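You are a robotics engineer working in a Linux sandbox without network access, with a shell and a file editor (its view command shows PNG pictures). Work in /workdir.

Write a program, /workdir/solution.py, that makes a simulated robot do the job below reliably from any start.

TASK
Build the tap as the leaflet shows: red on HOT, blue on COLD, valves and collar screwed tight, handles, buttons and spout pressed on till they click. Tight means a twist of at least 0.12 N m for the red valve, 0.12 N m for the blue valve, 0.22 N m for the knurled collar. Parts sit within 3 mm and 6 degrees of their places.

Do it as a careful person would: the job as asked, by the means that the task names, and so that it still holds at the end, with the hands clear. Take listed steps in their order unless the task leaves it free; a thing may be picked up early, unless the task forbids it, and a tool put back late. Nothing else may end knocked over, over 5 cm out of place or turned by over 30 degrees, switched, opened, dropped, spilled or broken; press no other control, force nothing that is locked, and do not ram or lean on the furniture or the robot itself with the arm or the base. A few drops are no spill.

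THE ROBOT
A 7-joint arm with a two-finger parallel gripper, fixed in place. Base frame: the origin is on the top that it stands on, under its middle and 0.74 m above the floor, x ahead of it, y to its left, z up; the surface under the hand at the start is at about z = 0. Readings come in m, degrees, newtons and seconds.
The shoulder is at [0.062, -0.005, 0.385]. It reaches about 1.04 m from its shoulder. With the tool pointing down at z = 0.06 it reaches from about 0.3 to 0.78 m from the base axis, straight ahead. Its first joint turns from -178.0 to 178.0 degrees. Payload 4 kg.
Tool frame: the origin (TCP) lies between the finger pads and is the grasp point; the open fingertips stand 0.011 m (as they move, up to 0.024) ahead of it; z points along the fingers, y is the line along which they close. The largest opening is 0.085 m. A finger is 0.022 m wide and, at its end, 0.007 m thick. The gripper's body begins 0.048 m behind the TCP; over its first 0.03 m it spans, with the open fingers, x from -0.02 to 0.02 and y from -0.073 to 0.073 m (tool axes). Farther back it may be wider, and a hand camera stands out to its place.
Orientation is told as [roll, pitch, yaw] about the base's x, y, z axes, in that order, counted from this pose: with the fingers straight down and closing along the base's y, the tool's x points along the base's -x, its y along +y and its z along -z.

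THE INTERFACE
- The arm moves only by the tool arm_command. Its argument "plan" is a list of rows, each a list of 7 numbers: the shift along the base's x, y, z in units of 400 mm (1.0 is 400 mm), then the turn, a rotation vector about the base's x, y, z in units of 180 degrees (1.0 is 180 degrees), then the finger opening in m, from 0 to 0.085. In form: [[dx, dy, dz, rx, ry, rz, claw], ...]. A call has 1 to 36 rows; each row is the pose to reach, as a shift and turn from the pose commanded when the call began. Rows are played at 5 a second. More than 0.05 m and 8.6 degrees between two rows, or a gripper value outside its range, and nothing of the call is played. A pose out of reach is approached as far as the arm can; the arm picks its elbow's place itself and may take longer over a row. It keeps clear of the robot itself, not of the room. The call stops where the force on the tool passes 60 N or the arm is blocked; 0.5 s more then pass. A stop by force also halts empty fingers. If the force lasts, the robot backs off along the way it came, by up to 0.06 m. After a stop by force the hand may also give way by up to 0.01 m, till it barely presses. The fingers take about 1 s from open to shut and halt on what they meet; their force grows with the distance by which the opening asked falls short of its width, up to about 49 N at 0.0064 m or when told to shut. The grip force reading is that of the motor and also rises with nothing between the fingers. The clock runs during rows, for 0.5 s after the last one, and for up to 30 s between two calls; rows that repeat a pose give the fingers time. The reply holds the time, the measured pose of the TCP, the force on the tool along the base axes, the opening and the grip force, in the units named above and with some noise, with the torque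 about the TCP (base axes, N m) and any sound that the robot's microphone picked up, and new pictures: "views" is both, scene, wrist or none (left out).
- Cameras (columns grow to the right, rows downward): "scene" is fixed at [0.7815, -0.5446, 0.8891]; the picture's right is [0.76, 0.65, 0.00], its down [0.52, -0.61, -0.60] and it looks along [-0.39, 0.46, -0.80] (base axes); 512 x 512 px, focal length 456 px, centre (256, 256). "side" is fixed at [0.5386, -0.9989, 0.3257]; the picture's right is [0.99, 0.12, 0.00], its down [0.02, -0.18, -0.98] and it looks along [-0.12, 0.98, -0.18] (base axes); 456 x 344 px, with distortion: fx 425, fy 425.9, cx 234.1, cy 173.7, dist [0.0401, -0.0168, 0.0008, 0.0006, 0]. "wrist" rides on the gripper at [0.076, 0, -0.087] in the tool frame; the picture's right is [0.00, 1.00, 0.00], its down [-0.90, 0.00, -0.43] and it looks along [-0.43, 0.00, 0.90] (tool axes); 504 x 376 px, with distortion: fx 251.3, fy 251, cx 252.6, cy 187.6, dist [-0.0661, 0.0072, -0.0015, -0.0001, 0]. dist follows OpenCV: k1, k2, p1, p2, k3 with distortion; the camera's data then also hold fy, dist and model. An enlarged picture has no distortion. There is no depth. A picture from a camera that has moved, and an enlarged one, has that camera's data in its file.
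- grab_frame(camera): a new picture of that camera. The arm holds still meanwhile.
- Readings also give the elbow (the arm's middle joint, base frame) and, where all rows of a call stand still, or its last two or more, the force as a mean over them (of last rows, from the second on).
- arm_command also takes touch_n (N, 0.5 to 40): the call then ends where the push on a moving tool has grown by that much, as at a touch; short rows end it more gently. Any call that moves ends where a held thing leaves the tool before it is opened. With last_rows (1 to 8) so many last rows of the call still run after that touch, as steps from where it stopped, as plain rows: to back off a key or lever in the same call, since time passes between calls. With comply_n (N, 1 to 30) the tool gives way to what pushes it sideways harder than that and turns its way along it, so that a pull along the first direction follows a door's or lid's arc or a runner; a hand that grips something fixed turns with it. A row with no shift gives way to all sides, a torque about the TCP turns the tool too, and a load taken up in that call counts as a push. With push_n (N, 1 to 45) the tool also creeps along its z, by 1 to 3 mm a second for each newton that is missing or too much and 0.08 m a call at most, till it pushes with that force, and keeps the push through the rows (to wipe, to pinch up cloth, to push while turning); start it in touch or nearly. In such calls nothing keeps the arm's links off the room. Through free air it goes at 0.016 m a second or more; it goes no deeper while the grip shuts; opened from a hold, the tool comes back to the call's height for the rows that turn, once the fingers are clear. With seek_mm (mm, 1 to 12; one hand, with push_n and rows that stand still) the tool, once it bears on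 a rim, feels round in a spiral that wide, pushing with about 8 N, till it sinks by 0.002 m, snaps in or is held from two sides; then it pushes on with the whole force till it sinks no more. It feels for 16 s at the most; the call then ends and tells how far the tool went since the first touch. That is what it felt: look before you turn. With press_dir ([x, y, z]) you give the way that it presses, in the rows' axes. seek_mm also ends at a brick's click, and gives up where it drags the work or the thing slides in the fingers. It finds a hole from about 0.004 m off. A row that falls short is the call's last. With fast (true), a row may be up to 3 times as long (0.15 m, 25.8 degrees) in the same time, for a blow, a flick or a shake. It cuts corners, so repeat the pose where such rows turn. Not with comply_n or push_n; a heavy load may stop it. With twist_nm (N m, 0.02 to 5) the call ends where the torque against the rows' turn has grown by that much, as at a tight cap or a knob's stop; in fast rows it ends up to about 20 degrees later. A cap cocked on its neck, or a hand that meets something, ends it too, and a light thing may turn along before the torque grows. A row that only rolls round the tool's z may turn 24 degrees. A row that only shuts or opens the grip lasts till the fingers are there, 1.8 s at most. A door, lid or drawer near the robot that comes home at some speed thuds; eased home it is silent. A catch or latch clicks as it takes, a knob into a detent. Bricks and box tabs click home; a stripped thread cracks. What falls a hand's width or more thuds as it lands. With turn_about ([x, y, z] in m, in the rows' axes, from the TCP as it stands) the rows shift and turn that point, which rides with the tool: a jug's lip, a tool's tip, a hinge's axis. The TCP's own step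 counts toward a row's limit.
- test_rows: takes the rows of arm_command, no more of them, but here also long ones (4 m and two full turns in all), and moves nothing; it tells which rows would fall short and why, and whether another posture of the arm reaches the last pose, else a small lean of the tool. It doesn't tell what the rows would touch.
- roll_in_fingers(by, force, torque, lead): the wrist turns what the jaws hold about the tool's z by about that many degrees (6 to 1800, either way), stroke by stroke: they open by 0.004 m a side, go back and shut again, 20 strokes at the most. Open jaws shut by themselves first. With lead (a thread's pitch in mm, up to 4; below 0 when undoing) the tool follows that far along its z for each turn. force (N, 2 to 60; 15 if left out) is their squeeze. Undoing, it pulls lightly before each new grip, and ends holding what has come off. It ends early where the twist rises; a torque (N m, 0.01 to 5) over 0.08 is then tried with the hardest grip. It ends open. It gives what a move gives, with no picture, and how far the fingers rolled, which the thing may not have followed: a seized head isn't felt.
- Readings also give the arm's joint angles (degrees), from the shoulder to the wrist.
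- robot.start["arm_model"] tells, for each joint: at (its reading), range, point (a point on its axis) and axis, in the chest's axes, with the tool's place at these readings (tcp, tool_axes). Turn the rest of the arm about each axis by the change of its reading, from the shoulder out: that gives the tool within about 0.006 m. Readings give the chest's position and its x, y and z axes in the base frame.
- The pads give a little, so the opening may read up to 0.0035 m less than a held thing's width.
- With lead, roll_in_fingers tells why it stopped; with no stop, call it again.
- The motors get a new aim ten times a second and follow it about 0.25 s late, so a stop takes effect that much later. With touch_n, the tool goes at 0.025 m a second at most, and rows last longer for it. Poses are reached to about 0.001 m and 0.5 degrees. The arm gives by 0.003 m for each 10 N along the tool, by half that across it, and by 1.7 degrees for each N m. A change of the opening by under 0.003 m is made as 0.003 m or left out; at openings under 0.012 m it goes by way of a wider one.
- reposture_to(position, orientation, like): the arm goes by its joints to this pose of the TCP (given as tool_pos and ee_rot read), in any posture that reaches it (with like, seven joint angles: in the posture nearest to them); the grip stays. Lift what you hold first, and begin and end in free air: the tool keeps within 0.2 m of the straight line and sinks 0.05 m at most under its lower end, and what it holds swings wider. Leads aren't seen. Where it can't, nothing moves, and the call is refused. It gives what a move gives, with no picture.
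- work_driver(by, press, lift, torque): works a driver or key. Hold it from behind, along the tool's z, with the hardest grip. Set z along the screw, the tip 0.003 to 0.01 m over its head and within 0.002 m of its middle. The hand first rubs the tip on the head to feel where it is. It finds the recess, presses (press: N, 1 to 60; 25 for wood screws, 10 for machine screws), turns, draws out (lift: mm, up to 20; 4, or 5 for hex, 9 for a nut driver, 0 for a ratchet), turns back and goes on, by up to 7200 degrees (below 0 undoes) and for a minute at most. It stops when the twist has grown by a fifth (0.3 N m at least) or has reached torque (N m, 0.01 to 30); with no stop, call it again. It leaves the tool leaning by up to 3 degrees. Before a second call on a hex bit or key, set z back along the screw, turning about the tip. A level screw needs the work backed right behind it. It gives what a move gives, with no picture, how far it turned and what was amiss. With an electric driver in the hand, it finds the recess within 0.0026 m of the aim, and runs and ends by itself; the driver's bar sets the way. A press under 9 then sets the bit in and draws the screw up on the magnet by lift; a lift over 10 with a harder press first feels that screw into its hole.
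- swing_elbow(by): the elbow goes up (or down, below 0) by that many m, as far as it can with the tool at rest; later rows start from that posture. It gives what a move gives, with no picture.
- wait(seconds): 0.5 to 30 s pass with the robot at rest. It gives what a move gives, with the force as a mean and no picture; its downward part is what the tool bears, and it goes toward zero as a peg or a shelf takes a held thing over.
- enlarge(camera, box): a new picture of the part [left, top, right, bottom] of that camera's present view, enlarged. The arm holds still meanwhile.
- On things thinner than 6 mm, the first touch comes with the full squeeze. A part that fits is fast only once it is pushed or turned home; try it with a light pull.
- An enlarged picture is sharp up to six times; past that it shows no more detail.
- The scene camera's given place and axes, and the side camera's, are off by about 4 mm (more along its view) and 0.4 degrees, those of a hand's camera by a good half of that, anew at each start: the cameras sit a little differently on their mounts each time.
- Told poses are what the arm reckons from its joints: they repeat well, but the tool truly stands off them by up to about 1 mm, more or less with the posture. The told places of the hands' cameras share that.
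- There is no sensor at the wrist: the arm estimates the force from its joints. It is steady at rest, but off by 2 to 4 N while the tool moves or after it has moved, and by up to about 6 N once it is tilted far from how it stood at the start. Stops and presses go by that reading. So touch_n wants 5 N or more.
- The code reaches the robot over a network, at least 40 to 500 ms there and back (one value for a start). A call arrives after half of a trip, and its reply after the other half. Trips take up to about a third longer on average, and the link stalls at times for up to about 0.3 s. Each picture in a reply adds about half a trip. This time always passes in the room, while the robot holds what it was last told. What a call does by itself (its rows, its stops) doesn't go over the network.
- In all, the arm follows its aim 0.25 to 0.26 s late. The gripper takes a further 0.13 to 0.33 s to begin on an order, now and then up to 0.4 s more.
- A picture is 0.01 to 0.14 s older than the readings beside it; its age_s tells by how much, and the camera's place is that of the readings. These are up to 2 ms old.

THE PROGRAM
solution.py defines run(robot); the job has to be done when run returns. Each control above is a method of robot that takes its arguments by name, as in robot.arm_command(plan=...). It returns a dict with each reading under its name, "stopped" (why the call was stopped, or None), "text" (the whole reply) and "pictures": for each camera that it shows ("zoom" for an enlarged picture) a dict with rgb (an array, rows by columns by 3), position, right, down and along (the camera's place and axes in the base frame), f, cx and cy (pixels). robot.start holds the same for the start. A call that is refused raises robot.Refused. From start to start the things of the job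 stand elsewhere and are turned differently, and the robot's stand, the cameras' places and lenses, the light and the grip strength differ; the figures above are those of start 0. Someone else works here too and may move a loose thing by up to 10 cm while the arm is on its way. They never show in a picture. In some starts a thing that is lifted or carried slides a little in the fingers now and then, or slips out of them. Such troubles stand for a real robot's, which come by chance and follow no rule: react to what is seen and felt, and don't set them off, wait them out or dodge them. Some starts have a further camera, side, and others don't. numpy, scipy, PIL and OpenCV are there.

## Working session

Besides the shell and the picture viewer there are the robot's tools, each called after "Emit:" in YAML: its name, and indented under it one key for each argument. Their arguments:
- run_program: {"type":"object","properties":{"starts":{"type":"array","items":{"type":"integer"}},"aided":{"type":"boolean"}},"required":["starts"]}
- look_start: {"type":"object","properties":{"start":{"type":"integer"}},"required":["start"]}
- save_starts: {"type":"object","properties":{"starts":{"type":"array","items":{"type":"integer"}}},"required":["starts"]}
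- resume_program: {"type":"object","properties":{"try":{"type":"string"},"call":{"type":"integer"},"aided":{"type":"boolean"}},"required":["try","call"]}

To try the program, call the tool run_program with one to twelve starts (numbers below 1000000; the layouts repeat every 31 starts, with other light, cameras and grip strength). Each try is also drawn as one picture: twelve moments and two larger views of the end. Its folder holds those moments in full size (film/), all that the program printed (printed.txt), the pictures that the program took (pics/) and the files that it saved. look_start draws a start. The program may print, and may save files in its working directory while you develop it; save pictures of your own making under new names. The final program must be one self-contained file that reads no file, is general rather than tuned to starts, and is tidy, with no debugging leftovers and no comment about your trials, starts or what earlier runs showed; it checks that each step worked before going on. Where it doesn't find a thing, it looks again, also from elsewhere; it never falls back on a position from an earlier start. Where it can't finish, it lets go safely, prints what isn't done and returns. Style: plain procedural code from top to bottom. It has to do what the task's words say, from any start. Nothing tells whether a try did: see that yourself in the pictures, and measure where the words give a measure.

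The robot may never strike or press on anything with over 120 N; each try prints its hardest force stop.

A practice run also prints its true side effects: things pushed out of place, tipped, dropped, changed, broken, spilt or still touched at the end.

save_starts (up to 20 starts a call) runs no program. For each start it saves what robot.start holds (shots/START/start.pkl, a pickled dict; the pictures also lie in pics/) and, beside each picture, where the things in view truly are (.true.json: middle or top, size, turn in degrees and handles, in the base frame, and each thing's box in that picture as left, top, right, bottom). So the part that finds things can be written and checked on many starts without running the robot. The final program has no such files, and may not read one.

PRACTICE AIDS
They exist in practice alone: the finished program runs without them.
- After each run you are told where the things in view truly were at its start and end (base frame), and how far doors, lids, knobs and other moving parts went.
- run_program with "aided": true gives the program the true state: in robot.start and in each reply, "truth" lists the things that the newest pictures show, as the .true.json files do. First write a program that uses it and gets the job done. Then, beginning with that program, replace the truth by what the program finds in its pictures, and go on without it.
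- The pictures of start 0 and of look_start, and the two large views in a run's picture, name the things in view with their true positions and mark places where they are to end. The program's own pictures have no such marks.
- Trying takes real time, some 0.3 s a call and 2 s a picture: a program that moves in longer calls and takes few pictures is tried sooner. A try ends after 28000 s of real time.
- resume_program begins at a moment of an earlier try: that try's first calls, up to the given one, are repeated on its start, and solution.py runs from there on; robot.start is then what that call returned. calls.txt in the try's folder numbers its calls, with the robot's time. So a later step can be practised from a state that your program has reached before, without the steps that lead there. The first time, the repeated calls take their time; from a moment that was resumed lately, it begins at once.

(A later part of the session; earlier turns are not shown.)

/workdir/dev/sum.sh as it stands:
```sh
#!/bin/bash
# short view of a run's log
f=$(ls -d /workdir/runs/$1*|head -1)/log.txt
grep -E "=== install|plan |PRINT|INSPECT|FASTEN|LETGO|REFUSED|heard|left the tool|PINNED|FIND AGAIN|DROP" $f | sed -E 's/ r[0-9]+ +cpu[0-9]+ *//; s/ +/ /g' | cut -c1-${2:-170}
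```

Emit:
run_program:
  starts: [155,156,157,158,159,160,161,162,163,164,165,166]

```text
start 155: the program ran to its end; ended at 953 s after 427 calls; force stops 0; side effects: none; picture: runs/058_start155/film.png
truly, at the start (base frame, m): valve shroud middle [0.418, -0.153, 0.01], turned -159.0 degrees; valve shroud middle [0.288, -0.113, 0.01], turned -117.0 degrees; white spout liner middle [0.334, -0.201, 0.016], turned -24.0 degrees; red valve middle [0.366, 0.033, 0.012], turned -64.0 degrees; red cross handle middle [0.722, -0.199, 0.011], turned 116.0 degrees; red index button middle [0.493, 0.077, 0.008], turned -177.0 degrees; blue valve middle [0.319, 0.221, 0.012], turned 71.0 degrees; blue cross handle middle [0.528, -0.276, 0.011], turned 23.0 degrees; blue index button middle [0.61, -0.218, 0.008], turned -176.0 degrees; knurled collar middle [0.63, -0.271, 0.012], turned -135.0 degrees; swan neck spout middle [0.323, 0.111, 0.081], turned -45.0 degrees
truly, at the end (base frame, m): valve shroud middle [0.566, -0.127, 0.08], turned -128.0 degrees; valve shroud middle [0.439, 0.001, 0.08], turned -76.0 degrees; white spout liner middle [0.503, -0.064, 0.075], turned -15.0 degrees; red valve middle [0.438, 0.0, 0.078], turned 0.0 degrees; red cross handle middle [0.438, 0.0, 0.104], turned 135.0 degrees; red index button middle [0.438, 0.0, 0.118], turned 135.0 degrees; blue valve middle [0.566, -0.127, 0.078], turned -180.0 degrees; blue cross handle middle [0.566, -0.127, 0.104], turned 44.0 degrees; blue index button middle [0.566, -0.127, 0.118], turned -44.0 degrees; knurled collar middle [0.502, -0.064, 0.083], turned -83.0 degrees; swan neck spout middle [0.467, -0.099, 0.131], turned -45.0 degrees; leaflet middle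 [0.738, 0.111, 0.133], turned -33.0 degrees
blue valve on COLD: it is not where it was
The tap is built.
real 930

start 156: the program ran to its end; ended at 906 s after 414 calls; force stops 0; side effects: none; picture: runs/058_start156/film.png
truly, at the start (base frame, m): valve shroud middle [0.612, 0.256, 0.01], turned 6.0 degrees; valve shroud middle [0.255, 0.379, 0.01], turned -46.0 degrees; white spout liner middle [0.728, 0.17, 0.016], turned -52.0 degrees; red valve middle [0.399, 0.375, 0.013], turned -76.0 degrees; red cross handle middle [0.554, 0.387, 0.011], turned -115.0 degrees; red index button middle [0.297, 0.241, 0.008], turned 153.0 degrees; blue valve middle [0.485, 0.23, 0.012], turned -89.0 degrees; blue cross handle middle [0.568, 0.174, 0.011], turned -105.0 degrees; blue index button middle [0.595, 0.092, 0.008], turned 26.0 degrees; knurled collar middle [0.366, 0.191, 0.012], turned -8.0 degrees; swan neck spout middle [0.15, 0.307, 0.081], turned 0.0 degrees; leaflet middle [0.465, 0.588, 0.133], turned 2.0 degrees
truly, at the end (base frame, m): valve shroud middle [0.311, 0.31, 0.08], turned 72.0 degrees; valve shroud middle [0.49, 0.311, 0.08], turned -46.0 degrees; white spout liner middle [0.4, 0.31, 0.075], turned -72.0 degrees; red valve middle [0.31, 0.31, 0.078], turned -165.0 degrees; red cross handle middle [0.31, 0.31, 0.104], turned -90.0 degrees; red index button middle [0.31, 0.31, 0.118], turned 180.0 degrees; blue valve middle [0.49, 0.31, 0.078], turned -180.0 degrees; blue cross handle middle [0.49, 0.31, 0.104], turned -90.0 degrees; blue index button middle [0.49, 0.31, 0.118], turned -1.0 degrees; knurled collar middle [0.4, 0.31, 0.083], turned 27.0 degrees; swan neck spout middle [0.4, 0.26, 0.131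], turned 0.0 degrees; leaflet middle [0.465, 0.588, 0.133], turned 2.0 degrees
The tap is built.
real 849

start 157: the program ran to its end; ended at 1039 s after 411 calls; force stops 0; side effects: none; picture: runs/058_start157/film.png
truly, at the start (base frame, m): valve shroud middle [0.7, 0.107, 0.01], turned 97.0 degrees; valve shroud middle [0.498, -0.183, 0.01], turned -170.0 degrees; white spout liner middle [0.387, 0.065, 0.016], turned -62.0 degrees; red valve middle [0.543, -0.238, 0.012], turned -87.0 degrees; red cross handle middle [0.74, 0.192, 0.011], turned -132.0 degrees; red index button middle [0.61, 0.249, 0.008], turned -55.0 degrees; blue valve middle [0.526, -0.017, 0.012], turned -66.0 degrees; blue cross handle middle [0.797, 0.028, 0.011], turned 121.0 degrees; blue index button middle [0.567, -0.088, 0.008], turned -7.0 degrees; knurled collar middle [0.707, 0.303, 0.012], turned 105.0 degrees; swan neck spout middle [0.278, -0.137, 0.081], turned 45.0 degrees; leaflet middle [0.317, 0.24, 0.133], turned 45.0 degrees
truly, at the end (base frame, m): valve shroud middle [0.517, 0.106, 0.08], turned 115.0 degrees; valve shroud middle [0.39, -0.021, 0.08], turned -104.0 degrees; white spout liner middle [0.452, 0.042, 0.076], turned -67.0 degrees; red valve middle [0.389, -0.021, 0.078], turned -14.0 degrees; red cross handle middle [0.389, -0.021, 0.104], turned -45.0 degrees; red index button middle [0.389, -0.021, 0.118], turned -136.0 degrees; blue valve middle [0.516, 0.106, 0.078], turned -15.0 degrees; blue cross handle middle [0.516, 0.106, 0.104], turned 135.0 degrees; blue index button middle [0.516, 0.106, 0.118], turned 45.0 degrees; knurled collar middle [0.453, 0.042, 0.083], turned 61.0 degrees; swan neck spout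 middle [0.488, 0.007, 0.131], turned 45.0 degrees; leaflet middle [0.317, 0.24, 0.133], turned 45.0 degrees
red button on HOT: the fingers did not close on it
red button on HOT: it is not where it was
The tap is built.
real 896

start 158: the program ran to its end; ended at 985 s after 448 calls; force stops 0; side effects: none; picture: runs/058_start158/film.png
truly, at the start (base frame, m): valve shroud middle [0.65, 0.144, 0.01], turned -94.0 degrees; valve shroud middle [0.93, 0.115, 0.01], turned -148.0 degrees; white spout liner middle [0.523, 0.276, 0.016], turned 42.0 degrees; red valve middle [0.613, -0.178, 0.012], turned 103.0 degrees; red cross handle middle [0.593, 0.334, 0.011], turned 58.0 degrees; red index button middle [0.682, 0.334, 0.008], turned 125.0 degrees; blue valve middle [0.377, 0.078, 0.012], turned -35.0 degrees; blue cross handle middle [0.464, 0.223, 0.011], turned 8.0 degrees; blue index button middle [0.728, 0.253, 0.008], turned -79.0 degrees; knurled collar middle [0.638, 0.396, 0.012], turned -142.0 degrees; swan neck spout middle [0.349, -0.066, 0.081], turned 45.0 degrees; leaflet middle [0.29, 0.314, 0.133], turned 44.0 degrees
truly, at the end (base frame, m): valve shroud middle [0.587, 0.176, 0.08], turned -90.0 degrees; valve shroud middle [0.46, 0.05, 0.08], turned 104.0 degrees; white spout liner middle [0.524, 0.113, 0.076], turned 13.0 degrees; red valve middle [0.46, 0.05, 0.078], turned -30.0 degrees; red cross handle middle [0.46, 0.05, 0.104], turned 45.0 degrees; red index button middle [0.46, 0.05, 0.118], turned -135.0 degrees; blue valve middle [0.587, 0.177, 0.078], turned 61.0 degrees; blue cross handle middle [0.587, 0.177, 0.104], turned -45.0 degrees; blue index button middle [0.587, 0.177, 0.118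], turned 44.0 degrees; knurled collar middle [0.523, 0.113, 0.083], turned 170.0 degrees; swan neck spout middle [0.558, 0.078, 0.131], turned 44.0 degrees; leaflet middle [0.29, 0.314, 0.133], turned 44.0 degrees
red valve on HOT: stopped in row 1: the held thing left the tool; the commanded pose is now the measured one
red valve on HOT: it slipped out of the fingers
blue valve on COLD: the held thing left the tool; the commanded pose is now the measured one
blue valve on COLD: it slipped out of the fingers
The tap is built.
real 930

start 159: the program ran to its end; ended at 973 s after 410 calls; force stops 0; side effects: none; picture: runs/058_start159/film.png
truly, at the start (base frame, m): valve shroud middle [0.816, 0.265, 0.01], turned 31.0 degrees; valve shroud middle [0.653, 0.102, 0.01], turned -90.0 degrees; white spout liner middle [0.652, 0.184, 0.016], turned 130.0 degrees; red valve middle [0.427, 0.281, 0.012], turned -57.0 degrees; red cross handle middle [0.419, -0.047, 0.011], turned 30.0 degrees; red index button middle [0.335, 0.053, 0.008], turned 81.0 degrees; blue valve middle [0.296, 0.317, 0.012], turned 145.0 degrees; blue cross handle middle [0.672, -0.022, 0.011], turned 94.0 degrees; blue index button middle [0.73, 0.159, 0.008], turned -39.0 degrees; knurled collar middle [0.727, 0.382, 0.012], turned 113.0 degrees; swan neck spout middle [0.15, 0.207, 0.081], turned 0.0 degrees
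truly, at the end (base frame, m): valve shroud middle [0.311, 0.21, 0.08], turned 150.0 degrees; valve shroud middle [0.49, 0.209, 0.08], turned -82.0 degrees; white spout liner middle [0.4, 0.21, 0.076], turned 103.0 degrees; red valve middle [0.31, 0.21, 0.078], turned 45.0 degrees; red cross handle middle [0.31, 0.21, 0.104], turned 90.0 degrees; red index button middle [0.31, 0.21, 0.118], turned 0.0 degrees; blue valve middle [0.49, 0.21, 0.078], turned 166.0 degrees; blue cross handle middle [0.49, 0.21, 0.104], turned 90.0 degrees; blue index button middle [0.49, 0.21, 0.118], turned 0.0 degrees; knurled collar middle [0.4, 0.21, 0.083], turned 178.0 degrees; swan neck spout middle [0.4, 0.16, 0.131], turned 0.0 degrees; leaflet middle [0.336, 0.513, 0.133], turned 15.0 degrees
The tap is built.
real 922

start 160: the program ran to its end; ended at 926 s after 423 calls; force stops 0; side effects: none; picture: runs/058_start160/film.png
truly, at the start (base frame, m): valve shroud middle [0.166, -0.25, 0.01], turned 155.0 degrees; valve shroud middle [0.408, -0.26, 0.01], turned 135.0 degrees; white spout liner middle [0.651, 0.12, 0.016], turned -89.0 degrees; red valve middle [0.372, -0.04, 0.012], turned 16.0 degrees; red cross handle middle [0.344, -0.148, 0.011], turned -39.0 degrees; red index button middle [0.411, 0.103, 0.008], turned 65.0 degrees; blue valve middle [0.533, 0.33, 0.012], turned 111.0 degrees; blue cross handle middle [0.288, 0.124, 0.011], turned 101.0 degrees; blue index button middle [0.346, 0.078, 0.008], turned 149.0 degrees; knurled collar middle [0.585, -0.038, 0.012], turned 162.0 degrees; swan neck spout middle [0.677, 0.243, 0.081], turned -135.0 degrees
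truly, at the end (base frame, m): valve shroud middle [0.566, 0.127, 0.08], turned -178.0 degrees; valve shroud middle [0.439, 0.0, 0.08], turned 126.0 degrees; white spout liner middle [0.502, 0.063, 0.076], turned -76.0 degrees; red valve middle [0.566, 0.127, 0.078], turned 64.0 degrees; red cross handle middle [0.566, 0.127, 0.104], turned -45.0 degrees; red index button middle [0.566, 0.127, 0.118], turned 46.0 degrees; blue valve middle [0.438, 0.0, 0.078], turned 75.0 degrees; blue cross handle middle [0.438, 0.0, 0.104], turned 45.0 degrees; blue index button middle [0.438, 0.0, 0.118], turned -136.0 degrees; knurled collar middle [0.502, 0.064, 0.083], turned 171.0 degrees; swan neck spout middle [0.466, 0.098, 0.131], turned -134.0 degrees; leaflet middle [0.72, -0.164, 0.133], turned -131.0 degrees
blue valve on COLD: stopped in row 3: the held thing left the tool; the commanded pose is now the measured one
blue valve on COLD: it slipped out of the fingers
shroud on HOT: the held thing left the tool; the commanded pose is now the measured one
shroud on HOT: it slipped out of the fingers
The tap is built.
real 872

start 161: the program ran to its end; ended at 940 s after 389 calls; force stops 0; side effects: none; picture: runs/058_start161/film.png
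truly, at the start (base frame, m): valve shroud middle [0.373, -0.09, 0.01], turned -167.0 degrees; valve shroud middle [0.58, -0.112, 0.01], turned 49.0 degrees; white spout liner middle [0.662, -0.07, 0.016], turned -16.0 degrees; red valve middle [0.492, -0.329, 0.012], turned -121.0 degrees; red cross handle middle [0.666, -0.165, 0.011], turned 133.0 degrees; red index button middle [0.586, -0.348, 0.008], turned -145.0 degrees; blue valve middle [0.835, -0.114, 0.012], turned 130.0 degrees; blue cross handle middle [0.56, 0.048, 0.011], turned 69.0 degrees; blue index button middle [0.299, 0.159, 0.008], turned 12.0 degrees; knurled collar middle [0.364, -0.183, 0.012], turned -52.0 degrees; swan neck spout middle [0.738, -0.394, 0.081], turned 135.0 degrees
truly, at the end (base frame, m): valve shroud middle [0.495, -0.155, 0.08], turned -137.0 degrees; valve shroud middle [0.623, -0.283, 0.08], turned 83.0 degrees; white spout liner middle [0.559, -0.22, 0.075], turned -44.0 degrees; red valve middle [0.622, -0.283, 0.078], turned 16.0 degrees; red cross handle middle [0.622, -0.283, 0.104], turned 135.0 degrees; red index button middle [0.622, -0.283, 0.118], turned 135.0 degrees; blue valve middle [0.495, -0.156, 0.078], turned -180.0 degrees; blue cross handle middle [0.495, -0.156, 0.104], turned 45.0 degrees; blue index button middle [0.495, -0.156, 0.118], turned 135.0 degrees; knurled collar middle [0.559, -0.219, 0.083], turned -17.0 degrees; swan neck spout middle [0.594, -0.184, 0.131], turned 135.0 degrees; leaflet middle [0.34, -0.448, 0.133], turned 147.0 degrees
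The tap is built.
real 831

start 162: the program ran to its end; ended at 938 s after 437 calls; force stops 0; side effects: none; picture: runs/058_start162/film.png
truly, at the start (base frame, m): valve shroud middle [0.69, -0.048, 0.01], turned -91.0 degrees; valve shroud middle [0.633, 0.245, 0.01], turned -11.0 degrees; white spout liner middle [0.583, 0.29, 0.016], turned 73.0 degrees; red valve middle [0.637, -0.105, 0.012], turned -145.0 degrees; red cross handle middle [0.655, 0.131, 0.011], turned 140.0 degrees; red index button middle [0.532, 0.25, 0.008], turned 44.0 degrees; blue valve middle [0.38, -0.238, 0.012], turned -12.0 degrees; blue cross handle middle [0.722, 0.39, 0.011], turned 2.0 degrees; blue index button middle [0.636, -0.024, 0.008], turned 161.0 degrees; knurled collar middle [0.594, 0.068, 0.012], turned 69.0 degrees; swan neck spout middle [0.313, -0.101, 0.081], turned 45.0 degrees
truly, at the end (base frame, m): valve shroud middle [0.552, 0.141, 0.08], turned -81.0 degrees; valve shroud middle [0.425, 0.014, 0.08], turned 26.0 degrees; white spout liner middle [0.488, 0.078, 0.075], turned 28.0 degrees; red valve middle [0.424, 0.014, 0.078], turned -180.0 degrees; red cross handle middle [0.424, 0.014, 0.104], turned 135.0 degrees; red index button middle [0.424, 0.014, 0.118], turned 47.0 degrees; blue valve middle [0.551, 0.142, 0.078], turned 150.0 degrees; blue cross handle middle [0.551, 0.142, 0.104], turned -45.0 degrees; blue index button middle [0.551, 0.142, 0.118], turned 49.0 degrees; knurled collar middle [0.488, 0.078, 0.083], turned 89.0 degrees; swan neck spout middle [0.523, 0.043, 0.131], turned 45.0 degrees; leaflet middle [0.328, 0.34, 0.133], turned 32.0 degrees
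red button on HOT: the fingers did not close on it
red button on HOT: it is not where it was
red button on HOT: it sits differently in the fingers
The tap is built.
real 895

start 163: the program ran to its end; ended at 1079 s after 411 calls; force stops 0; side effects: none; picture: runs/058_start163/film.png
truly, at the start (base frame, m): valve shroud middle [0.607, 0.04, 0.01], turned 16.0 degrees; valve shroud middle [0.554, -0.051, 0.01], turned 54.0 degrees; white spout liner middle [0.699, 0.276, 0.016], turned 98.0 degrees; red valve middle [0.718, 0.147, 0.012], turned -108.0 degrees; red cross handle middle [0.368, -0.048, 0.011], turned -144.0 degrees; red index button middle [0.487, 0.23, 0.008], turned 78.0 degrees; blue valve middle [0.482, 0.338, 0.012], turned -117.0 degrees; blue cross handle middle [0.384, 0.191, 0.011], turned 83.0 degrees; blue index button middle [0.497, 0.148, 0.008], turned 46.0 degrees; knurled collar middle [0.531, 0.199, 0.012], turned -133.0 degrees; swan neck spout middle [0.747, 0.313, 0.081], turned -135.0 degrees
truly, at the end (base frame, m): valve shroud middle [0.51, 0.07, 0.08], turned 24.0 degrees; valve shroud middle [0.637, 0.198, 0.08], turned 54.0 degrees; white spout liner middle [0.573, 0.134, 0.075], turned 78.0 degrees; red valve middle [0.636, 0.198, 0.078], turned -165.0 degrees; red cross handle middle [0.636, 0.198, 0.104], turned -135.0 degrees; red index button middle [0.636, 0.198, 0.118], turned 44.0 degrees; blue valve middle [0.509, 0.071, 0.078], turned -164.0 degrees; blue cross handle middle [0.509, 0.071, 0.104], turned 45.0 degrees; blue index button middle [0.509, 0.071, 0.118], turned -136.0 degrees; knurled collar middle [0.573, 0.134, 0.083], turned -145.0 degrees; swan neck spout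 middle [0.538, 0.17, 0.131], turned -135.0 degrees; leaflet middle [0.832, -0.041, 0.133], turned -136.0 degrees
The tap is built.
real 967

start 164: the program ran to its end; ended at 1343 s after 508 calls; force stops 0; side effects: none; picture: runs/058_start164/film.png
truly, at the start (base frame, m): valve shroud middle [0.833, -0.137, 0.01], turned -23.0 degrees; valve shroud middle [0.462, -0.22, 0.01], turned 141.0 degrees; white spout liner middle [0.386, 0.232, 0.016], turned 152.0 degrees; red valve middle [0.452, 0.09, 0.012], turned -152.0 degrees; red cross handle middle [0.495, -0.438, 0.011], turned 17.0 degrees; red index button middle [0.656, -0.265, 0.008], turned 95.0 degrees; blue valve middle [0.442, -0.148, 0.012], turned 41.0 degrees; blue cross handle middle [0.751, -0.366, 0.011], turned 79.0 degrees; blue index button middle [0.542, -0.21, 0.008], turned -55.0 degrees; knurled collar middle [0.318, -0.17, 0.012], turned 85.0 degrees; swan neck spout middle [0.323, 0.111, 0.081], turned -45.0 degrees; leaflet middle [0.719, 0.138, 0.133], turned -41.0 degrees
truly, at the end (base frame, m): valve shroud middle [0.438, 0.0, 0.08], turned 58.0 degrees; valve shroud middle [0.566, -0.127, 0.08], turned 137.0 degrees; white spout liner middle [0.502, -0.064, 0.076], turned 141.0 degrees; red valve middle [0.438, 0.0, 0.078], turned 150.0 degrees; red cross handle middle [0.438, 0.0, 0.104], turned 45.0 degrees; red index button middle [0.438, 0.0, 0.118], turned 135.0 degrees; blue valve middle [0.566, -0.127, 0.078], turned 30.0 degrees; blue cross handle middle [0.566, -0.127, 0.104], turned 135.0 degrees; blue index button middle [0.566, -0.127, 0.118], turned -44.0 degrees; knurled collar middle [0.502, -0.064, 0.083], turned 103.0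 degrees; swan neck spout middle [0.467, -0.099, 0.131], turned -45.0 degrees; leaflet middle [0.719, 0.138, 0.133], turned -41.0 degrees
blue valve on COLD: stopped in row 1: the held thing left the tool; the commanded pose is now the measured one
blue valve on COLD: it slipped out of the fingers
shroud on HOT: stopped in row 3: the held thing left the tool; the commanded pose is now the measured one
shroud on HOT: the held thing left the tool; the commanded pose is now the measured one
shroud on HOT: it slipped out of the fingers
spout: the held thing left the tool; the commanded pose is now the measured one
spout: it slipped out of the fingers
spout: it is not where it was
The tap is built.
real 1271

start 165: the program ran to its end; ended at 905 s after 426 calls; force stops 0; side effects: none; picture: runs/058_start165/film.png
truly, at the start (base frame, m): valve shroud middle [0.201, -0.229, 0.01], turned -110.0 degrees; valve shroud middle [0.563, -0.458, 0.01], turned -59.0 degrees; white spout liner middle [0.629, -0.242, 0.016], turned -103.0 degrees; red valve middle [0.774, -0.255, 0.012], turned -94.0 degrees; red cross handle middle [0.71, -0.073, 0.011], turned 41.0 degrees; red index button middle [0.852, -0.136, 0.008], turned -54.0 degrees; blue valve middle [0.695, -0.205, 0.012], turned -121.0 degrees; blue cross handle middle [0.541, -0.087, 0.011], turned -74.0 degrees; blue index button middle [0.337, 0.077, 0.008], turned -81.0 degrees; knurled collar middle [0.402, -0.02, 0.012], turned 98.0 degrees; swan neck spout middle [0.738, -0.465, 0.081], turned 135.0 degrees; leaflet middle [0.346, -0.461, 0.133], turned 131.0 degrees
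truly, at the end (base frame, m): valve shroud middle [0.495, -0.226, 0.08], turned -127.0 degrees; valve shroud middle [0.622, -0.354, 0.08], turned -63.0 degrees; white spout liner middle [0.559, -0.29, 0.075], turned -109.0 degrees; red valve middle [0.622, -0.354, 0.078], turned -25.0 degrees; red cross handle middle [0.622, -0.354, 0.104], turned 45.0 degrees; red index button middle [0.622, -0.354, 0.118], turned -45.0 degrees; blue valve middle [0.495, -0.226, 0.078], turned 30.0 degrees; blue cross handle middle [0.495, -0.226, 0.104], turned -135.0 degrees; blue index button middle [0.495, -0.226, 0.118], turned 135.0 degrees; knurled collar middle [0.559, -0.29, 0.083], turned 98.0 degrees; swan neck spout middle [0.594, -0.255, 0.131], turned 135.0 degrees; leaflet middle [0.346, -0.461, 0.133], turned 131.0 degrees
red button on HOT: it is not where it was
The tap is built.
real 870

start 166: the program ran to its end; ended at 1307 s after 574 calls; force stops 0; side effects: none; picture: runs/058_start166/film.png
truly, at the start (base frame, m): valve shroud middle [0.543, 0.353, 0.01], turned -100.0 degrees; valve shroud middle [0.443, 0.245, 0.01], turned 32.0 degrees; white spout liner middle [0.327, -0.116, 0.016], turned -67.0 degrees; red valve middle [0.262, 0.069, 0.012], turned -176.0 degrees; red cross handle middle [0.693, 0.312, 0.011], turned 153.0 degrees; red index button middle [0.715, 0.174, 0.008], turned -55.0 degrees; blue valve middle [0.659, 0.077, 0.012], turned 35.0 degrees; blue cross handle middle [0.891, 0.431, 0.011], turned 20.0 degrees; blue index button middle [0.56, 0.083, 0.008], turned -107.0 degrees; knurled collar middle [0.859, 0.229, 0.012], turned 13.0 degrees; swan neck spout middle [0.349, 0.005, 0.081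], turned 45.0 degrees; leaflet middle [0.292, 0.368, 0.133], turned 54.0 degrees
truly, at the end (base frame, m): valve shroud middle [0.588, 0.248, 0.08], turned -120.0 degrees; valve shroud middle [0.46, 0.12, 0.08], turned 32.0 degrees; white spout liner middle [0.524, 0.184, 0.076], turned -58.0 degrees; red valve middle [0.46, 0.12, 0.078], turned -134.0 degrees; red cross handle middle [0.46, 0.12, 0.104], turned 135.0 degrees; red index button middle [0.46, 0.12, 0.118], turned 46.0 degrees; blue valve middle [0.587, 0.247, 0.078], turned 16.0 degrees; blue cross handle middle [0.587, 0.247, 0.104], turned 45.0 degrees; blue index button middle [0.587, 0.247, 0.118], turned 44.0 degrees; knurled collar middle [0.523, 0.184, 0.083], turned -24.0 degrees; swan neck spout middle [0.559, 0.149, 0.131], turned 46.0 degrees; leaflet middle [0.292, 0.368, 0.133], turned 54.0 degrees
red button on HOT: the held thing left the tool; the commanded pose is now the measured one
red button on HOT: it slipped out of the fingers
blue button on COLD: it is not where it was
The tap is built.
real 1234
```

```bash
cd /workdir && awk '/=== install red button/,/=== install liner/' runs/058_start162/log.txt | grep -vE "fit #|look \[|route" | sed -E 's/ r[0-9]+ +cpu[0-9]+ *//; s/ +/ /g; s/J \[[^]]*\]//' | cut -c1-170 | head -150
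```

```text
[ 490 c219] === install red button on HOT
[ 490 c219] plan red button on HOT tool (152.1 87.2 31.1 | yaw -89.7 tilt 15.0) camup -0.26 width 0.019 open 0.035  
[ 492 c220] . arm_c 1 (89.9 -0.3 166.0 | yaw -89.9 tilt 0.3) w35.3 F [ 0.7 -0.3 -0.6]  
[ 493 c221] . arm_c 1 (89.7 0.2 205.9 | yaw -89.9 tilt 0.2) w35.3 F [0.2 0.4 0.1]  
[ 495 c222] . repos 0 (152.2 88.3 125.7 | yaw -89.7 tilt 14.8) w35.3 F [-0.1 -1.5 0.8]  
[ 495 c223] . arm_c 1 (152.7 87.0 86.6 | yaw -89.7 tilt 14.8) w35.3 F [-1.2 -1.2 -0.6]  
[ 495 c224] like wrist red button on HOT 0.81 (152.4 90.0 -0.7 | yaw -50.7 tilt 0.1)
[ 495 c224] letter (49, np.float32(0.97836727))
[ 497 c225] . arm_c 1 (152.8 87.0 60.7 | yaw -89.7 tilt 14.8) w35.3 F [-1.5 1. 0.1]  
[ 499 c226] . arm_c 7 (152.7 87.1 30.4 | yaw -89.8 tilt 14.8) w35.3 F [1.9 0.5 0.2]  {'touch_n': 12} 
[ 500 c227] . arm_c 1 (152.8 87.0 30.3 | yaw -89.8 tilt 14.8) w0.0 F [1.9 0.5 0.3]  
[ 502 c228] . arm_c 1 (152.7 87.0 30.3 | yaw -89.8 tilt 14.8) w34.7 F [1.9 0.4 0.3]  
[ 503 c229] . arm_c 2 (151.8 87.2 85.1 | yaw -89.8 tilt 14.8) w34.7 F [ 0.6 -0.3 -1. ]  
[ 503 c229] PRINT red button on HOT: the fingers did not close on it
[ 503 c229] plan red button on HOT tool (154.7 87.6 30.4 | yaw -46.7 tilt 15.0) camup -0.26 width 0.019 open 0.035  
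[ 505 c230] . repos 0 (155.2 88.6 125.2 | yaw -46.5 tilt 15.3) w34.7 F [-0.8 0.4 -2. ]  
[ 506 c231] . arm_c 1 (154.6 87.5 84.8 | yaw -46.6 tilt 15.2) w34.7 F [-1.3 1. -1.4]  
[ 506 c232] like wrist red button on HOT 0.06 (148.9 102.5 -0.6 | yaw 4.2 tilt 0.0)
[ 506 c232] PRINT red button on HOT: it is not where it was
[ 507 c233] . arm_c 2 (154.0 87.5 164.6 | yaw -46.6 tilt 14.9) w34.7 F [-0.3 -0.3 -1.3]  
[ 509 c234] . arm_c 1 (154.4 87.4 164.6 | yaw -46.6 tilt 15.3) w85.0 F [-1.3 1.1 -0.5]  
[ 509 c234] FIND AGAIN red button on HOT
[ 509 c236] match red button on HOT 0.72 (124.7 166.5 9.5 | yaw 45.0 tilt 90.0)
[ 509 c236] PIN red button on HOT [130. 161. 9.]
[ 513 c237] . repos 0 (154.3 159.2 131.2 | yaw -9.7 tilt 0.0) w85.0 F [ 0.8 -0.3 -0.4]  
[ 513 c238] . arm_c 1 (153.8 158.1 131.2 | yaw -9.8 tilt 0.1) w85.0 F [-1. 0.7 -0.3]  
[ 519 c240] . repos 0 (127.6 138.6 131.5 | yaw -99.6 tilt 0.2) w85.0 F [ 0.6 -0.2 -1.3]  
[ 519 c241] . arm_c 1 (128.1 137.1 131.4 | yaw -99.6 tilt 0.2) w85.0 F [-0.4 -0.6 0. ]  
[ 519 c242] like wrist red button on HOT 0.24 (132.5 158.0 -0.9 | yaw -41.9 tilt 0.1)
[ 519 c242] like wrist red button on HOT 0.35 (138.9 151.1 9.0 | yaw -138.5 tilt 90.2)
[ 519 c242] like wrist red button on HOT 0.56 (126.4 165.2 8.8 | yaw 41.4 tilt 89.8)
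[ 519 c242] like wrist red button on HOT 0.26 (125.6 157.5 3.1 | yaw 98.3 tilt 49.7)
[ 519 c242] like wrist red button on HOT 0.28 (139.4 160.0 3.9 | yaw -75.6 tilt 49.8)
[ 519 c242] like wrist red button on HOT 0.26 (134.9 158.5 0.7 | yaw -95.3 tilt 12.2)
[ 519 c242] like wrist red button on HOT 0.34 (138.6 151.3 8.6 | yaw -138.7 tilt 88.0)
[ 519 c242] like wrist red button on HOT 0.57 (126.4 165.2 8.9 | yaw 41.7 tilt 89.8)
[ 519 c242] like wrist red button on HOT 0.28 (129.8 161.1 -2.0 | yaw 75.9 tilt 17.6)
[ 519 c242] like wrist red button on HOT 0.26 (131.6 155.7 18.5 | yaw 155.1 tilt 160.5)
[ 519 c242] PINNED red button on HOT (array([131.7, 159.2, 8.9]), '(126.4 165.2 8.9 | yaw 41.7 tilt 89.8)') 
[ 519 c242] plan red button on HOT tool (138.8 145.5 28.5 | yaw 142.5 tilt 46.0) camup 0.69 width 0.019 open 0.035  
[ 528 c243] . arm_c 1 (128.1 137.2 131.3 | yaw -99.6 tilt 0.2) w35.3 F [-0.3 -0.6 -0.1]  
[ 533 c244] . repos 0 (303.6 -4.2 164.4 | yaw -52.0 tilt 32.3) w35.3 F [ 0.8 0. -2. ]  
[ 536 c245] . repos 0 (445.1 -12.0 219.0 | yaw 21.5 tilt 51.6) w35.3 F [3.2 0.2 0.2]  
[ 539 c246] . repos 0 (430.0 175.2 221.7 | yaw 103.2 tilt 55.9) w35.3 F [ 2.1 -1.3 0.3]  
[ 543 c247] . repos 0 (139.2 146.2 163.7 | yaw 142.4 tilt 45.9) w35.3 F [0.7 0.1 2.1]  
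[ 544 c248] . arm_c 3 (138.6 145.2 83.1 | yaw 142.4 tilt 46.0) w35.3 F [0. 0.4 0.5]  
[ 544 c249] like wrist red button on HOT 0.58 (127.0 165.3 8.0 | yaw 41.2 tilt 89.8)
[ 544 c249] letter (161, np.float32(0.45073864))
[ 544 c249] plan red button on HOT tool (143.2 149.0 28.1 | yaw 127.0 tilt 45.1) camup 0.71 width 0.019 open 0.035  
[ 546 c250] . arm_c 2 (142.9 149.2 83.4 | yaw 126.8 tilt 45.1) w35.3 F [0.7 0.4 1.1]  
[ 546 c251] like wrist red button on HOT 0.64 (126.8 164.9 7.5 | yaw 41.4 tilt 89.7)
[ 546 c251] letter (170, np.float32(0.49619582))
[ 547 c252] . arm_c 1 (143.2 148.5 57.3 | yaw 126.9 tilt 45.2) w35.3 F [ 0.4 -0.3 1.1]  
[ 549 c253] . arm_c 6 (142.6 149.2 27.3 | yaw 126.9 tilt 45.2) w35.3 F [ 0.7 -0.5 1. ]  {'touch_n': 12} 
[ 550 c254] . arm_c 1 (143.3 148.5 27.5 | yaw 126.9 tilt 45.2) w18.9 F [-0.6 -0.1 0.5]  
[ 551 c255] . arm_c 3 (143.3 148.9 83.1 | yaw 126.9 tilt 45.2) w18.9 F [ 0. -1.3 0.5]  
[ 570 c256] . arm_c 2 (143.0 148.6 122.8 | yaw 126.9 tilt 45.2) w18.9 F [-1.1 -0.7 0.5]  
[ 580 c257] . repos 0 (263.2 197.6 183.4 | yaw 129.2 tilt 29.9) w18.9 F [1.6 0.3 0.3]  
[ 582 c258] . repos 0 (322.0 199.8 291.6 | yaw 116.2 tilt 36.8) w18.9 F [ 1.9 -1.1 -1.5]  
[ 585 c259] . repos 0 (271.8 144.9 397.9 | yaw 94.3 tilt 51.4) w18.9 F [ 1.9 -0.9 -1.4]  
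[ 587 c260] . repos 0 (133.2 87.9 218.4 | yaw 83.5 tilt 37.5) w18.9 F [ 0.8 1.1 -2.3]  
[ 589 c261] . repos 0 (-90.4 21.1 168.5 | yaw 89.7 tilt 44.8) w18.9 F [ 0.4 1.1 -2.4]  
[ 590 c262] . arm_c 1 (-90.0 19.7 168.3 | yaw 89.6 tilt 44.7) w18.9 F [ 0.2 0.1 -2.9]  
[ 590 c263] hold before [ 2.2 0. 30.7] [-0.703 0.003 -0.711]
[ 590 c264] letter (148, np.float32(0.6678922))
[ 590 c264] hold [ 2.7 0.9 30.9] [-0.692 -0. -0.722]
[ 590 c264] PRINT red button on HOT: it sits differently in the fingers
[ 593 c265] . repos 0 (-36.5 -119.0 168.7 | yaw 40.6 tilt 55.7) w18.9 F [-1. -0.4 -2.4]  
[ 596 c266] . repos 0 (-31.2 -168.6 120.6 | yaw 14.5 tilt 43.6) w18.9 F [-0.9 -0.4 -1.5]  
[ 597 c267] . arm_c 1 (-31.7 -168.9 81.2 | yaw 14.7 tilt 43.7) w18.9 F [-0.6 -1.9 -1.9]  
[ 597 c267] hold before [ 2.7 0.9 30.9] [-0.692 -0. -0.722]
[ 597 c268] letter (-179, np.float32(0.61367255))
[ 597 c268] hold [ 2.6 -0.8 31.8] [-0.692 -0.003 -0.722]
[ 598 c269] . arm_c 1 (-29.9 -170.8 42.1 | yaw 14.0 tilt 43.8) w18.9 F [-0.3 0.4 -1.2]  
[ 601 c270] . arm_c 10 (-30.2 -170.8 25.2 | yaw 13.9 tilt 43.9) w18.9 F [-1.6 -1. 3.6]  {'touch_n': 6} 
[ 601 c270] LETGO red button on HOT (-50.0 -174.8 0.5 | yaw -107.0 tilt 0.2)
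[ 603 c271] . arm_c 1 (-30.2 -170.9 25.2 | yaw 13.9 tilt 43.8) w35.3 F [ 0. -1.3 -0.7]  
[ 604 c272] . arm_c 3 (-30.8 -170.5 77.2 | yaw 14.0 tilt 43.8) w35.3 F [-0.4 -0.6 -1.5]  
[ 604 c272] PIN red button on HOT [ -50. -175. 9.]
[ 605 c273] . arm_c 1 (-30.5 -170.8 77.3 | yaw 13.9 tilt 43.8) w85.0 F [ 0.1 0.3 -1.4]  
[ 608 c274] . repos 0 (-34.1 -193.1 130.9 | yaw -53.9 tilt 0.4) w85.0 F [ 0.7 0.6 -2.5]  
[ 609 c275] . arm_c 1 (-34.1 -192.9 130.5 | yaw -53.8 tilt 0.2) w85.0 F [ 0.7 0.4 -2.4]  
[ 614 c277] . repos 0 (-67.9 -189.5 130.4 | yaw -143.4 tilt 0.2) w85.0 F [ 0.3 -0.9 -2. ]  
[ 615 c278] . arm_c 1 (-68.2 -190.4 130.8 | yaw -143.9 tilt 0.2) w85.0 F [-0.1 0.3 -1.2]  
[ 615 c279] like wrist red button on HOT 0.77 (-46.3 -174.0 -0.5 | yaw -47.8 tilt 0.2)
[ 615 c279] like wrist red button on HOT 0.51 (-46.2 -173.9 18.1 | yaw -44.8 tilt 179.8)
[ 615 c279] like wrist red button on HOT 0.35 (-40.3 -170.0 3.1 | yaw -56.3 tilt 49.8)
[ 615 c279] like wrist red button on HOT 0.34 (-46.9 -167.0 3.4 | yaw 4.3 tilt 50.2)
[ 615 c279] like wrist red button on HOT 0.36 (-50.6 -168.5 3.2 | yaw 38.8 tilt 49.7)
[ 615 c279] like wrist red button on HOT 0.41 (-44.0 -171.6 -0.6 | yaw -37.6 tilt 23.1)
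[ 615 c279] like wrist red button on HOT 0.51 (-46.2 -174.0 18.2 | yaw -50.1 tilt 179.6)
[ 615 c279] like wrist red button on HOT 0.77 (-46.3 -173.9 -0.5 | yaw 131.1 tilt 0.2)
[ 615 c279] like wrist red button on HOT 0.38 (-43.4 -176.1 -0.8 | yaw -135.5 tilt 23.7)
[ 615 c279] like wrist red button on HOT 0.40 (-48.1 -171.9 -0.2 | yaw 53.4 tilt 21.6)
[ 615 c279] PINNED red button on HOT (array([ -46.3, -174. , 7.5]), '(-46.3 -173.9 -0.5 | yaw 131.1 tilt 0.2)') 
[ 615 c279] plan red button on HOT tool (-49.5 -173.8 30.6 | yaw 176.1 tilt 15.0) camup -0.26 width 0.019 open 0.035  
[ 625 c280] . arm_c 1 (-68.3 -190.3 130.6 | yaw -143.9 tilt 0.2) w34.7 F [ 0. 0.3 -1.2]  
[ 627 c281] . repos 0 (-48.6 -173.9 85.1 | yaw 175.9 tilt 15.1) w34.7 F [ 1. -0.4 -0.5]  
[ 628 c282] . arm_c 1 (-49.3 -173.4 85.1 | yaw 176.0 tilt 15.1) w34.7 F [ 1.8 -0.2 -0.3]  
[ 628 c283] like wrist red button on HOT 0.81 (-45.9 -173.8 -0.7 | yaw 130.6 tilt 0.0)
[ 628 c283] letter (-60, np.float32(0.9784192))
[ 629 c284] . arm_c 1 (-49.3 -173.2 59.8 | yaw 176.2 tilt 15.1) w34.7 F [ 0.1 -0.2 -0.9]  
[ 631 c285] . arm_c 6 (-49.5 -173.9 31.0 | yaw 176.1 tilt 15.1) w34.7 F [ 1.4 -0.6 -0.6]  {'touch_n': 12} 
[ 633 c286] . arm_c 1 (-49.3 -173.9 30.9 | yaw 176.1 tilt 15.1) w18.9 F [ 1.3 -0.5 -0.6]  
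[ 634 c287] . arm_c 3 (-49.3 -173.1 85.9 | yaw 176.2 tilt 15.1) w18.9 F [ 0.7 0.8 -2.1]  
[ 635 c288] . arm_c 2 (-49.0 -173.1 126.4 | yaw 176.2 tilt 15.1) w18.9 F [ 0.5 0.4 -0.1]  
[ 639 c289] . repos 0 (-88.5 -2.9 176.5 | yaw -74.5 tilt 15.1) w18.9 F [ 0.4 -0.2 -1.5]  
[ 640 c290] . arm_c 1 (-89.2 -3.8 176.5 | yaw -74.6 tilt 15.1) w18.9 F [ 0.4 -1.1 -0.9]  
[ 640 c291] hold before [ 4.9 0. 31.4] [-0.26 -0.002 -0.966]
[ 640 c292] letter (-180, np.float32(0.97071564))
[ 640 c292] hold [ 4.3 -1. 31.8] [-0.251 0.009 -0.968]
[ 642 c293] . arm_c 1 (-89.2 -4.1 150.3 | yaw -74.7 tilt 14.6) w18.9 F [ 0. -1.5 -0.1]  
[ 643 c294] . arm_c 4 (-89.8 -3.8 144.1 | yaw -74.7 tilt 14.5) w18.9 F [ 0.3 -0.6 0.1]  {'touch_n': 10} 
[ 643 c294] LETGO red button on HOT (-90.0 -0.0 112.0 | yaw 180.0 tilt 0.0)
[ 644 c295] . arm_c 1 (-89.9 -3.8 144.0 | yaw -74.7 tilt 14.5) w35.3 F [ 0.3 -0.6 0.2]  
[ 645 c296] . arm_c 3 (-89.7 -3.7 190.1 | yaw -74.7 tilt 14.4) w35.7 F [-0.3 -0.7 0.2]  
[ 647 c297] . arm_c 1 (-89.6 -3.5 189.1 | yaw -74.7 tilt 14.4) w50.5 F [-0.1 -1.6 0.1]  
[ 648 c298] . repos 0 (-89.2 1.1 178.2 | yaw -59.7 tilt 0.2) w50.5 F [-0.6 0.2 -1.3]  
[ 649 c299] . arm_c 1 (-90.0 -0.1 178.0 | yaw -59.8 tilt 0.2) w50.5 F [-0.4 0.7 -0.5]  
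[ 649 c300] like wrist red button on HOT 0.82 (-89.6 -0.5 111.3 | yaw 179.9 tilt 0.1)
[ 649 c300] like wrist red button on HOT 0.81 (-89.4 -0.7 111.8 | yaw 180.0 tilt 0.2)
[ 649 c300] like wrist red button on HOT 0.81 (-89.7 -0.3 110.8 | yaw 179.9 tilt 0.0)
[ 649 c300] letter (2, np.float32(0.9778308))
[ 649 c300] INSPECT red button on HOT (-89.7 -0.5 111.3 | yaw -178.1 tilt 0.1)
[ 651 c301] . arm_c 1 (-89.9 -0.0 177.9 | yaw -59.8 tilt 0.1) w0.0 F [-0.5 0.6 -0.5]  
[ 652 c302] . arm_c 1 (-89.9 -0.0 155.9 | yaw -59.8 tilt 0.1) w0.0 F [ 0. -0.5 -1. ]  
[ 655 c303] . arm_c 12 (-89.9 -0.2 149.7 | yaw -59.8 tilt 0.2) w0.0 F [-7.3 -0.7 30.5]  {'push_n': 30, 'press_dir': [0, 0, -1]} >> heard: snap
[ 656 c304] . arm_c 2 (-89.9 0.1 198.0 | yaw -59.8 tilt 0.2) w0.0 F [ 0.4 0.2 -0.7]  
[ 656 c304] FASTEN red button on HOT True (-89.7 -0.5 110.4 | yaw -178.1 tilt 0.1)
[ 658 c305] . arm_c 1 (-89.9 0.2 197.7 | yaw -59.8 tilt 0.2) w49.6 F [ 0.3 0.5 -0.9]  
[ 659 c306] . arm_c 2 (-90.4 0.1 176.2 | yaw -44.6 tilt 0.3) w49.6 F [-0.3 -1.2 0.4]  
[ 659 c307] like wrist red button on HOT 0.77 (-89.6 -0.5 110.5 | yaw -177.7 tilt 0.4)
[ 659 c307] like wrist red button on HOT 0.74 (-89.4 -0.7 111.1 | yaw -178.4 tilt 0.4)
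[ 659 c307] like wrist red button on HOT 0.76 (-89.8 -0.3 110.0 | yaw -178.1 tilt 0.3)
[ 659 c307] letter (-180, np.float32(0.9780012))
[ 659 c307] INSPECT red button on HOT (-89.6 -0.2 110.5 | yaw -177.7 tilt 0.4)
[ 659 c307] === end red button on HOT True
[ 659 c307] === install blue button on COLD
[ 659 c307] plan blue button on COLD tool (33.8 -179.3 31.1 | yaw -93.0 tilt 15.0) camup -0.26 width 0.019 open 0.035  
[ 661 c308] . arm_c 1 (-89.8 0.3 177.0 | yaw -44.7 tilt 0.2) w34.7 F [-0.2 -0.8 0.5]  
[ 665 c309] . repos 0 (34.8 -179.2 86.0 | yaw -92.9 tilt 15.1) w34.7 F [1.2 0.2 0.1]  
[ 665 c310] . arm_c 1 (33.6 -179.4 85.8 | yaw -92.9 tilt 15.1) w34.7 F [ 0.1 -0.3 0. ]  
[ 665 c311] like wrist blue button on COLD 0.77 (33.4 -176.5 -0.3 | yaw -54.2 tilt 0.1)
[ 665 c311] letter (171, np.float32(0.9520816))
[ 665 c311] plan blue button on COLD tool (35.6 -178.9 30.9 | yaw -48.2 tilt 15.0) camup -0.26 width 0.019 open 0.035  
[ 669 c312] . repos 0 (36.4 -178.1 85.7 | yaw -48.4 tilt 15.2) w34.7 F [ 0.6 -0.1 -0.4]  
[ 670 c313] . arm_c 1 (35.7 -179.5 86.1 | yaw -48.5 tilt 15.1) w34.7 F [-0.1 -1.3 -1.2]  
[ 670 c314] like wrist blue button on COLD 0.88 (33.5 -176.5 -0.5 | yaw 113.4 tilt 0.3)
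[ 670 c314] letter (2, np.float32(0.95119673))
[ 671 c315] . arm_c 1 (35.1 -179.2 60.1 | yaw -48.3 tilt 15.0) w34.7 F [-0.6 -1.6 -1.9]  
```

```bash
cd /workdir && dev/sum.sh 058_start166 150 | awk '/=== install red button/,/=== install liner/'; echo; dev/sum.sh 058_start164 150 | awk '/=== install spout/,0'
```

```text
[ 605 c251] === install red button on HOT
[ 605 c251] plan red button on HOT tool (123.9 -142.4 31.1 | yaw 3.4 tilt 15.0) camup 0.26 width 0.019 open 0.035 J [ 10. 61. 0. 69. -15. 39. 48.] 
[ 621 c260] . repos 0 (24.3 -76.0 128.8 | yaw 52.8 tilt 15.0) w0.0 F [ 1.1 -1.5 -0.7] J [ 3 51 -6 84 -14 46 100] >> heard: thud | stopped: the held th
[ 621 c260] PRINT red button on HOT: the held thing left the tool; the commanded pose is now the measured one
[ 621 c260] PRINT red button on HOT: it slipped out of the fingers
[ 625 c262] FIND AGAIN red button on HOT
[ 639 c270] PINNED red button on HOT (array([-79.4, -59.7, 9.7]), '(-76.4 -52.3 9.7 | yaw -22.4 tilt 89.9)') 
[ 639 c270] plan red button on HOT tool (-82.7 -79.3 26.0 | yaw 43.3 tilt 61.1) camup 0.84 width 0.019 open 0.025 J [-15. 79. 0. 60. 142. -93. -45.] 
[ 659 c276] plan red button on HOT tool (-84.4 -79.3 26.1 | yaw 51.2 tilt 60.4) camup 0.86 width 0.019 open 0.028999999999999998 J [-17. 77. 0. 65. 14
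[ 662 c279] plan red button on HOT tool (-83.8 -79.0 25.2 | yaw 49.2 tilt 60.6) camup 0.85 width 0.019 open 0.028999999999999998 J [-16. 78. 0. 63. 14
[ 665 c281] plan red button on HOT NO GRIP
[ 707 c301] PINNED red button on HOT None 
[ 714 c302] FIND AGAIN red button on HOT
[ 727 c310] PINNED red button on HOT (array([-69.2, -63.7, 9.5]), '(-66.2 -56.3 9.7 | yaw -22.4 tilt 91.5)') 
[ 727 c310] plan red button on HOT NO GRIP
[ 768 c326] PINNED red button on HOT None 
[ 776 c327] FIND AGAIN red button on HOT
[ 787 c335] PINNED red button on HOT (array([-59.7, -67.1, 9.7]), '(-56.5 -59.8 10.3 | yaw -23.6 tilt 94.1)') 
[ 787 c335] plan red button on HOT NO GRIP
[ 832 c351] PINNED red button on HOT None 
[ 841 c352] FIND AGAIN red button on HOT
[ 855 c360] PINNED red button on HOT (array([-47. , -73.6, 9.8]), '(-43.7 -66.3 9.8 | yaw -24.0 tilt 90.3)') 
[ 855 c360] plan red button on HOT tool (-49.8 -79.9 31.3 | yaw -114.0 tilt 30.0) camup -0.50 width 0.019 open 0.028999999999999998 J [ -5. 58. 0. 86.
[ 901 c379] LETGO red button on HOT (-49.8 -174.9 7.6 | yaw 51.1 tilt 0.5)
[ 923 c390] PINNED red button on HOT (array([ -45.4, -178.1, 9. ]), '(-50.1 -174.8 3.3 | yaw 52.8 tilt 45.0)') 
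[ 923 c390] plan red button on HOT tool (-36.5 -183.4 31.8 | yaw -38.8 tilt 30.1) camup -0.50 width 0.019 open 0.035 J [ 5. 83. 0. 23. 4. 104. 2.] 
[ 961 c412] LETGO red button on HOT (-90.0 -0.0 112.0 | yaw -0.0 tilt 0.0)
[ 968 c418] INSPECT red button on HOT (-90.4 -0.5 111.8 | yaw 1.1 tilt 0.1)
[ 974 c421] . arm_c 12 (-90.1 -0.0 149.6 | yaw -110.0 tilt 0.1) w0.0 F [-9.1 -3.1 31.2] J [ 17 36 1 111 -1 32 -82] {'push_n': 30, 'press_dir': [0, 0, 
[ 975 c422] FASTEN red button on HOT True (-90.4 -0.5 110.3 | yaw 1.1 tilt 0.1)
[ 978 c425] INSPECT red button on HOT (-90.2 -0.3 110.4 | yaw 0.6 tilt 0.2)
[ 978 c425] === install blue button on COLD
[ 978 c425] plan blue button on COLD tool (-45.5 -100.8 31.1 | yaw -83.5 tilt 15.0) camup -0.26 width 0.019 open 0.035 J [ 3. 57. 0. 81. -12. 55. -34.
[ 986 c430] PRINT blue button on COLD: it is not where it was
[ 988 c432] FIND AGAIN blue button on COLD
[ 999 c440] PINNED blue button on COLD (array([ 27.6, -135.6, 8.8]), '(32.7 -138.2 3.1 | yaw -112.8 tilt 45.1)') 
[ 999 c440] plan blue button on COLD tool (22.6 -128.9 31.0 | yaw -3.8 tilt 32.9) camup 0.48 width 0.019 open 0.035 J [ 11. 51. 0. 113. -3. -17. 28.] 
[1042 c463] LETGO blue button on COLD (90.0 -0.0 112.0 | yaw 0.0 tilt 0.0)
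[1047 c468] INSPECT blue button on COLD (89.6 0.2 111.7 | yaw 0.1 tilt 0.1)
[1054 c471] . arm_c 12 (90.3 -1.0 149.5 | yaw -176.8 tilt 0.2) w0.0 F [-11.3 -7.3 31.1] J [ 30 52 10 75 -10 54 -150] {'push_n': 30, 'press_dir': [0, 0
[1055 c472] FASTEN blue button on COLD True (89.6 0.2 110.2 | yaw 0.1 tilt 0.1)
[1057 c475] INSPECT blue button on COLD (89.5 -0.0 110.6 | yaw 0.2 tilt 0.3)
[1057 c475] === install liner

[1032 c390] === install spout
[1032 c390] plan spout tool (-252.2 45.4 120.5 | yaw 90.2 tilt 15.0) camup -0.26 width 0.021 open 0.037000000000000005 J [ 30. 35. 0. 110. 5. 50. 11.]
[1052 c402] . repos 0 (-116.4 65.6 260.4 | yaw 89.6 tilt 10.4) w0.0 F [ 0.2 0.3 -0.5] J [ 15 28 0 100 10 59 24] >> heard: thud | stopped: the held thi
[1052 c402] PRINT spout: the held thing left the tool; the commanded pose is now the measured one
[1052 c402] PRINT spout: it slipped out of the fingers
[1056 c404] FIND AGAIN spout
[1080 c415] PINNED spout (array([-185.3, 9.8, 19.1]), '(-122.2 76.5 28.5 | yaw -8.2 tilt 90.4)') 
[1080 c415] plan spout tool (-232.0 -34.2 30.3 | yaw 125.0 tilt 16.6) camup -0.26 width 0.022 open 0.038 J [ 38. 43. 0. 138. 71. 16. -27.] detour
[1111 c420] PRINT spout: it is not where it was
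[1116 c422] FIND AGAIN spout
[1141 c433] PINNED spout (array([-186. , 9.6, 17.6]), '(-123.9 77.5 25.4 | yaw -14.1 tilt 89.2)') 
[1141 c433] plan spout tool (-199.2 -56.3 35.0 | yaw -17.8 tilt 15.0) camup -0.26 width 0.022 open 0.038 J [ -9. 41. 0. 134. -44. 18. -10.] detour
[1219 c453] LETGO spout (240.0 -269.9 26.4 | yaw -72.1 tilt 89.6)
[1243 c462] PINNED spout (array([ 151.6, -253.4, 10.1]), '(241.1 -276.0 10.2 | yaw 71.8 tilt 90.4)') 
[1243 c462] plan spout tool (161.8 -303.6 26.2 | yaw 18.6 tilt 45.0) camup 0.71 width 0.021 open 0.037000000000000005 J [-69. 60. 0. 131. 37. -54. 9.]
[1267 c468] plan spout tool (161.4 -302.9 25.3 | yaw 17.5 tilt 60.0) camup 0.87 width 0.021 open 0.037000000000000005 J [-78. 76. 0. 131. 45. -78. 20.
[1316 c492] . arm_c 12 (-12.4 1.9 121.5 | yaw 179.2 tilt 32.1) w20.7 F [-12.1 -0.5 44.9] J [ 10 43 -1 129 110 29 16] {'push_n': 45, 'press_dir': [0, 0
[1316 c492] LETGO spout (-0.0 0.0 54.0 | yaw -0.0 tilt 0.0)
[1333 c503] INSPECT spout (-0.2 0.0 52.6 | yaw 0.4 tilt 0.4)
[1333 c503] FASTEN spout True (-0.2 0.0 52.6 | yaw 0.4 tilt 0.4)
[1339 c507] INSPECT spout (0.1 -0.3 52.5 | yaw 0.4 tilt 0.2)
[1342 c508] PRINT The tap is built.
[1342 c508] PRINT real 1271
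```

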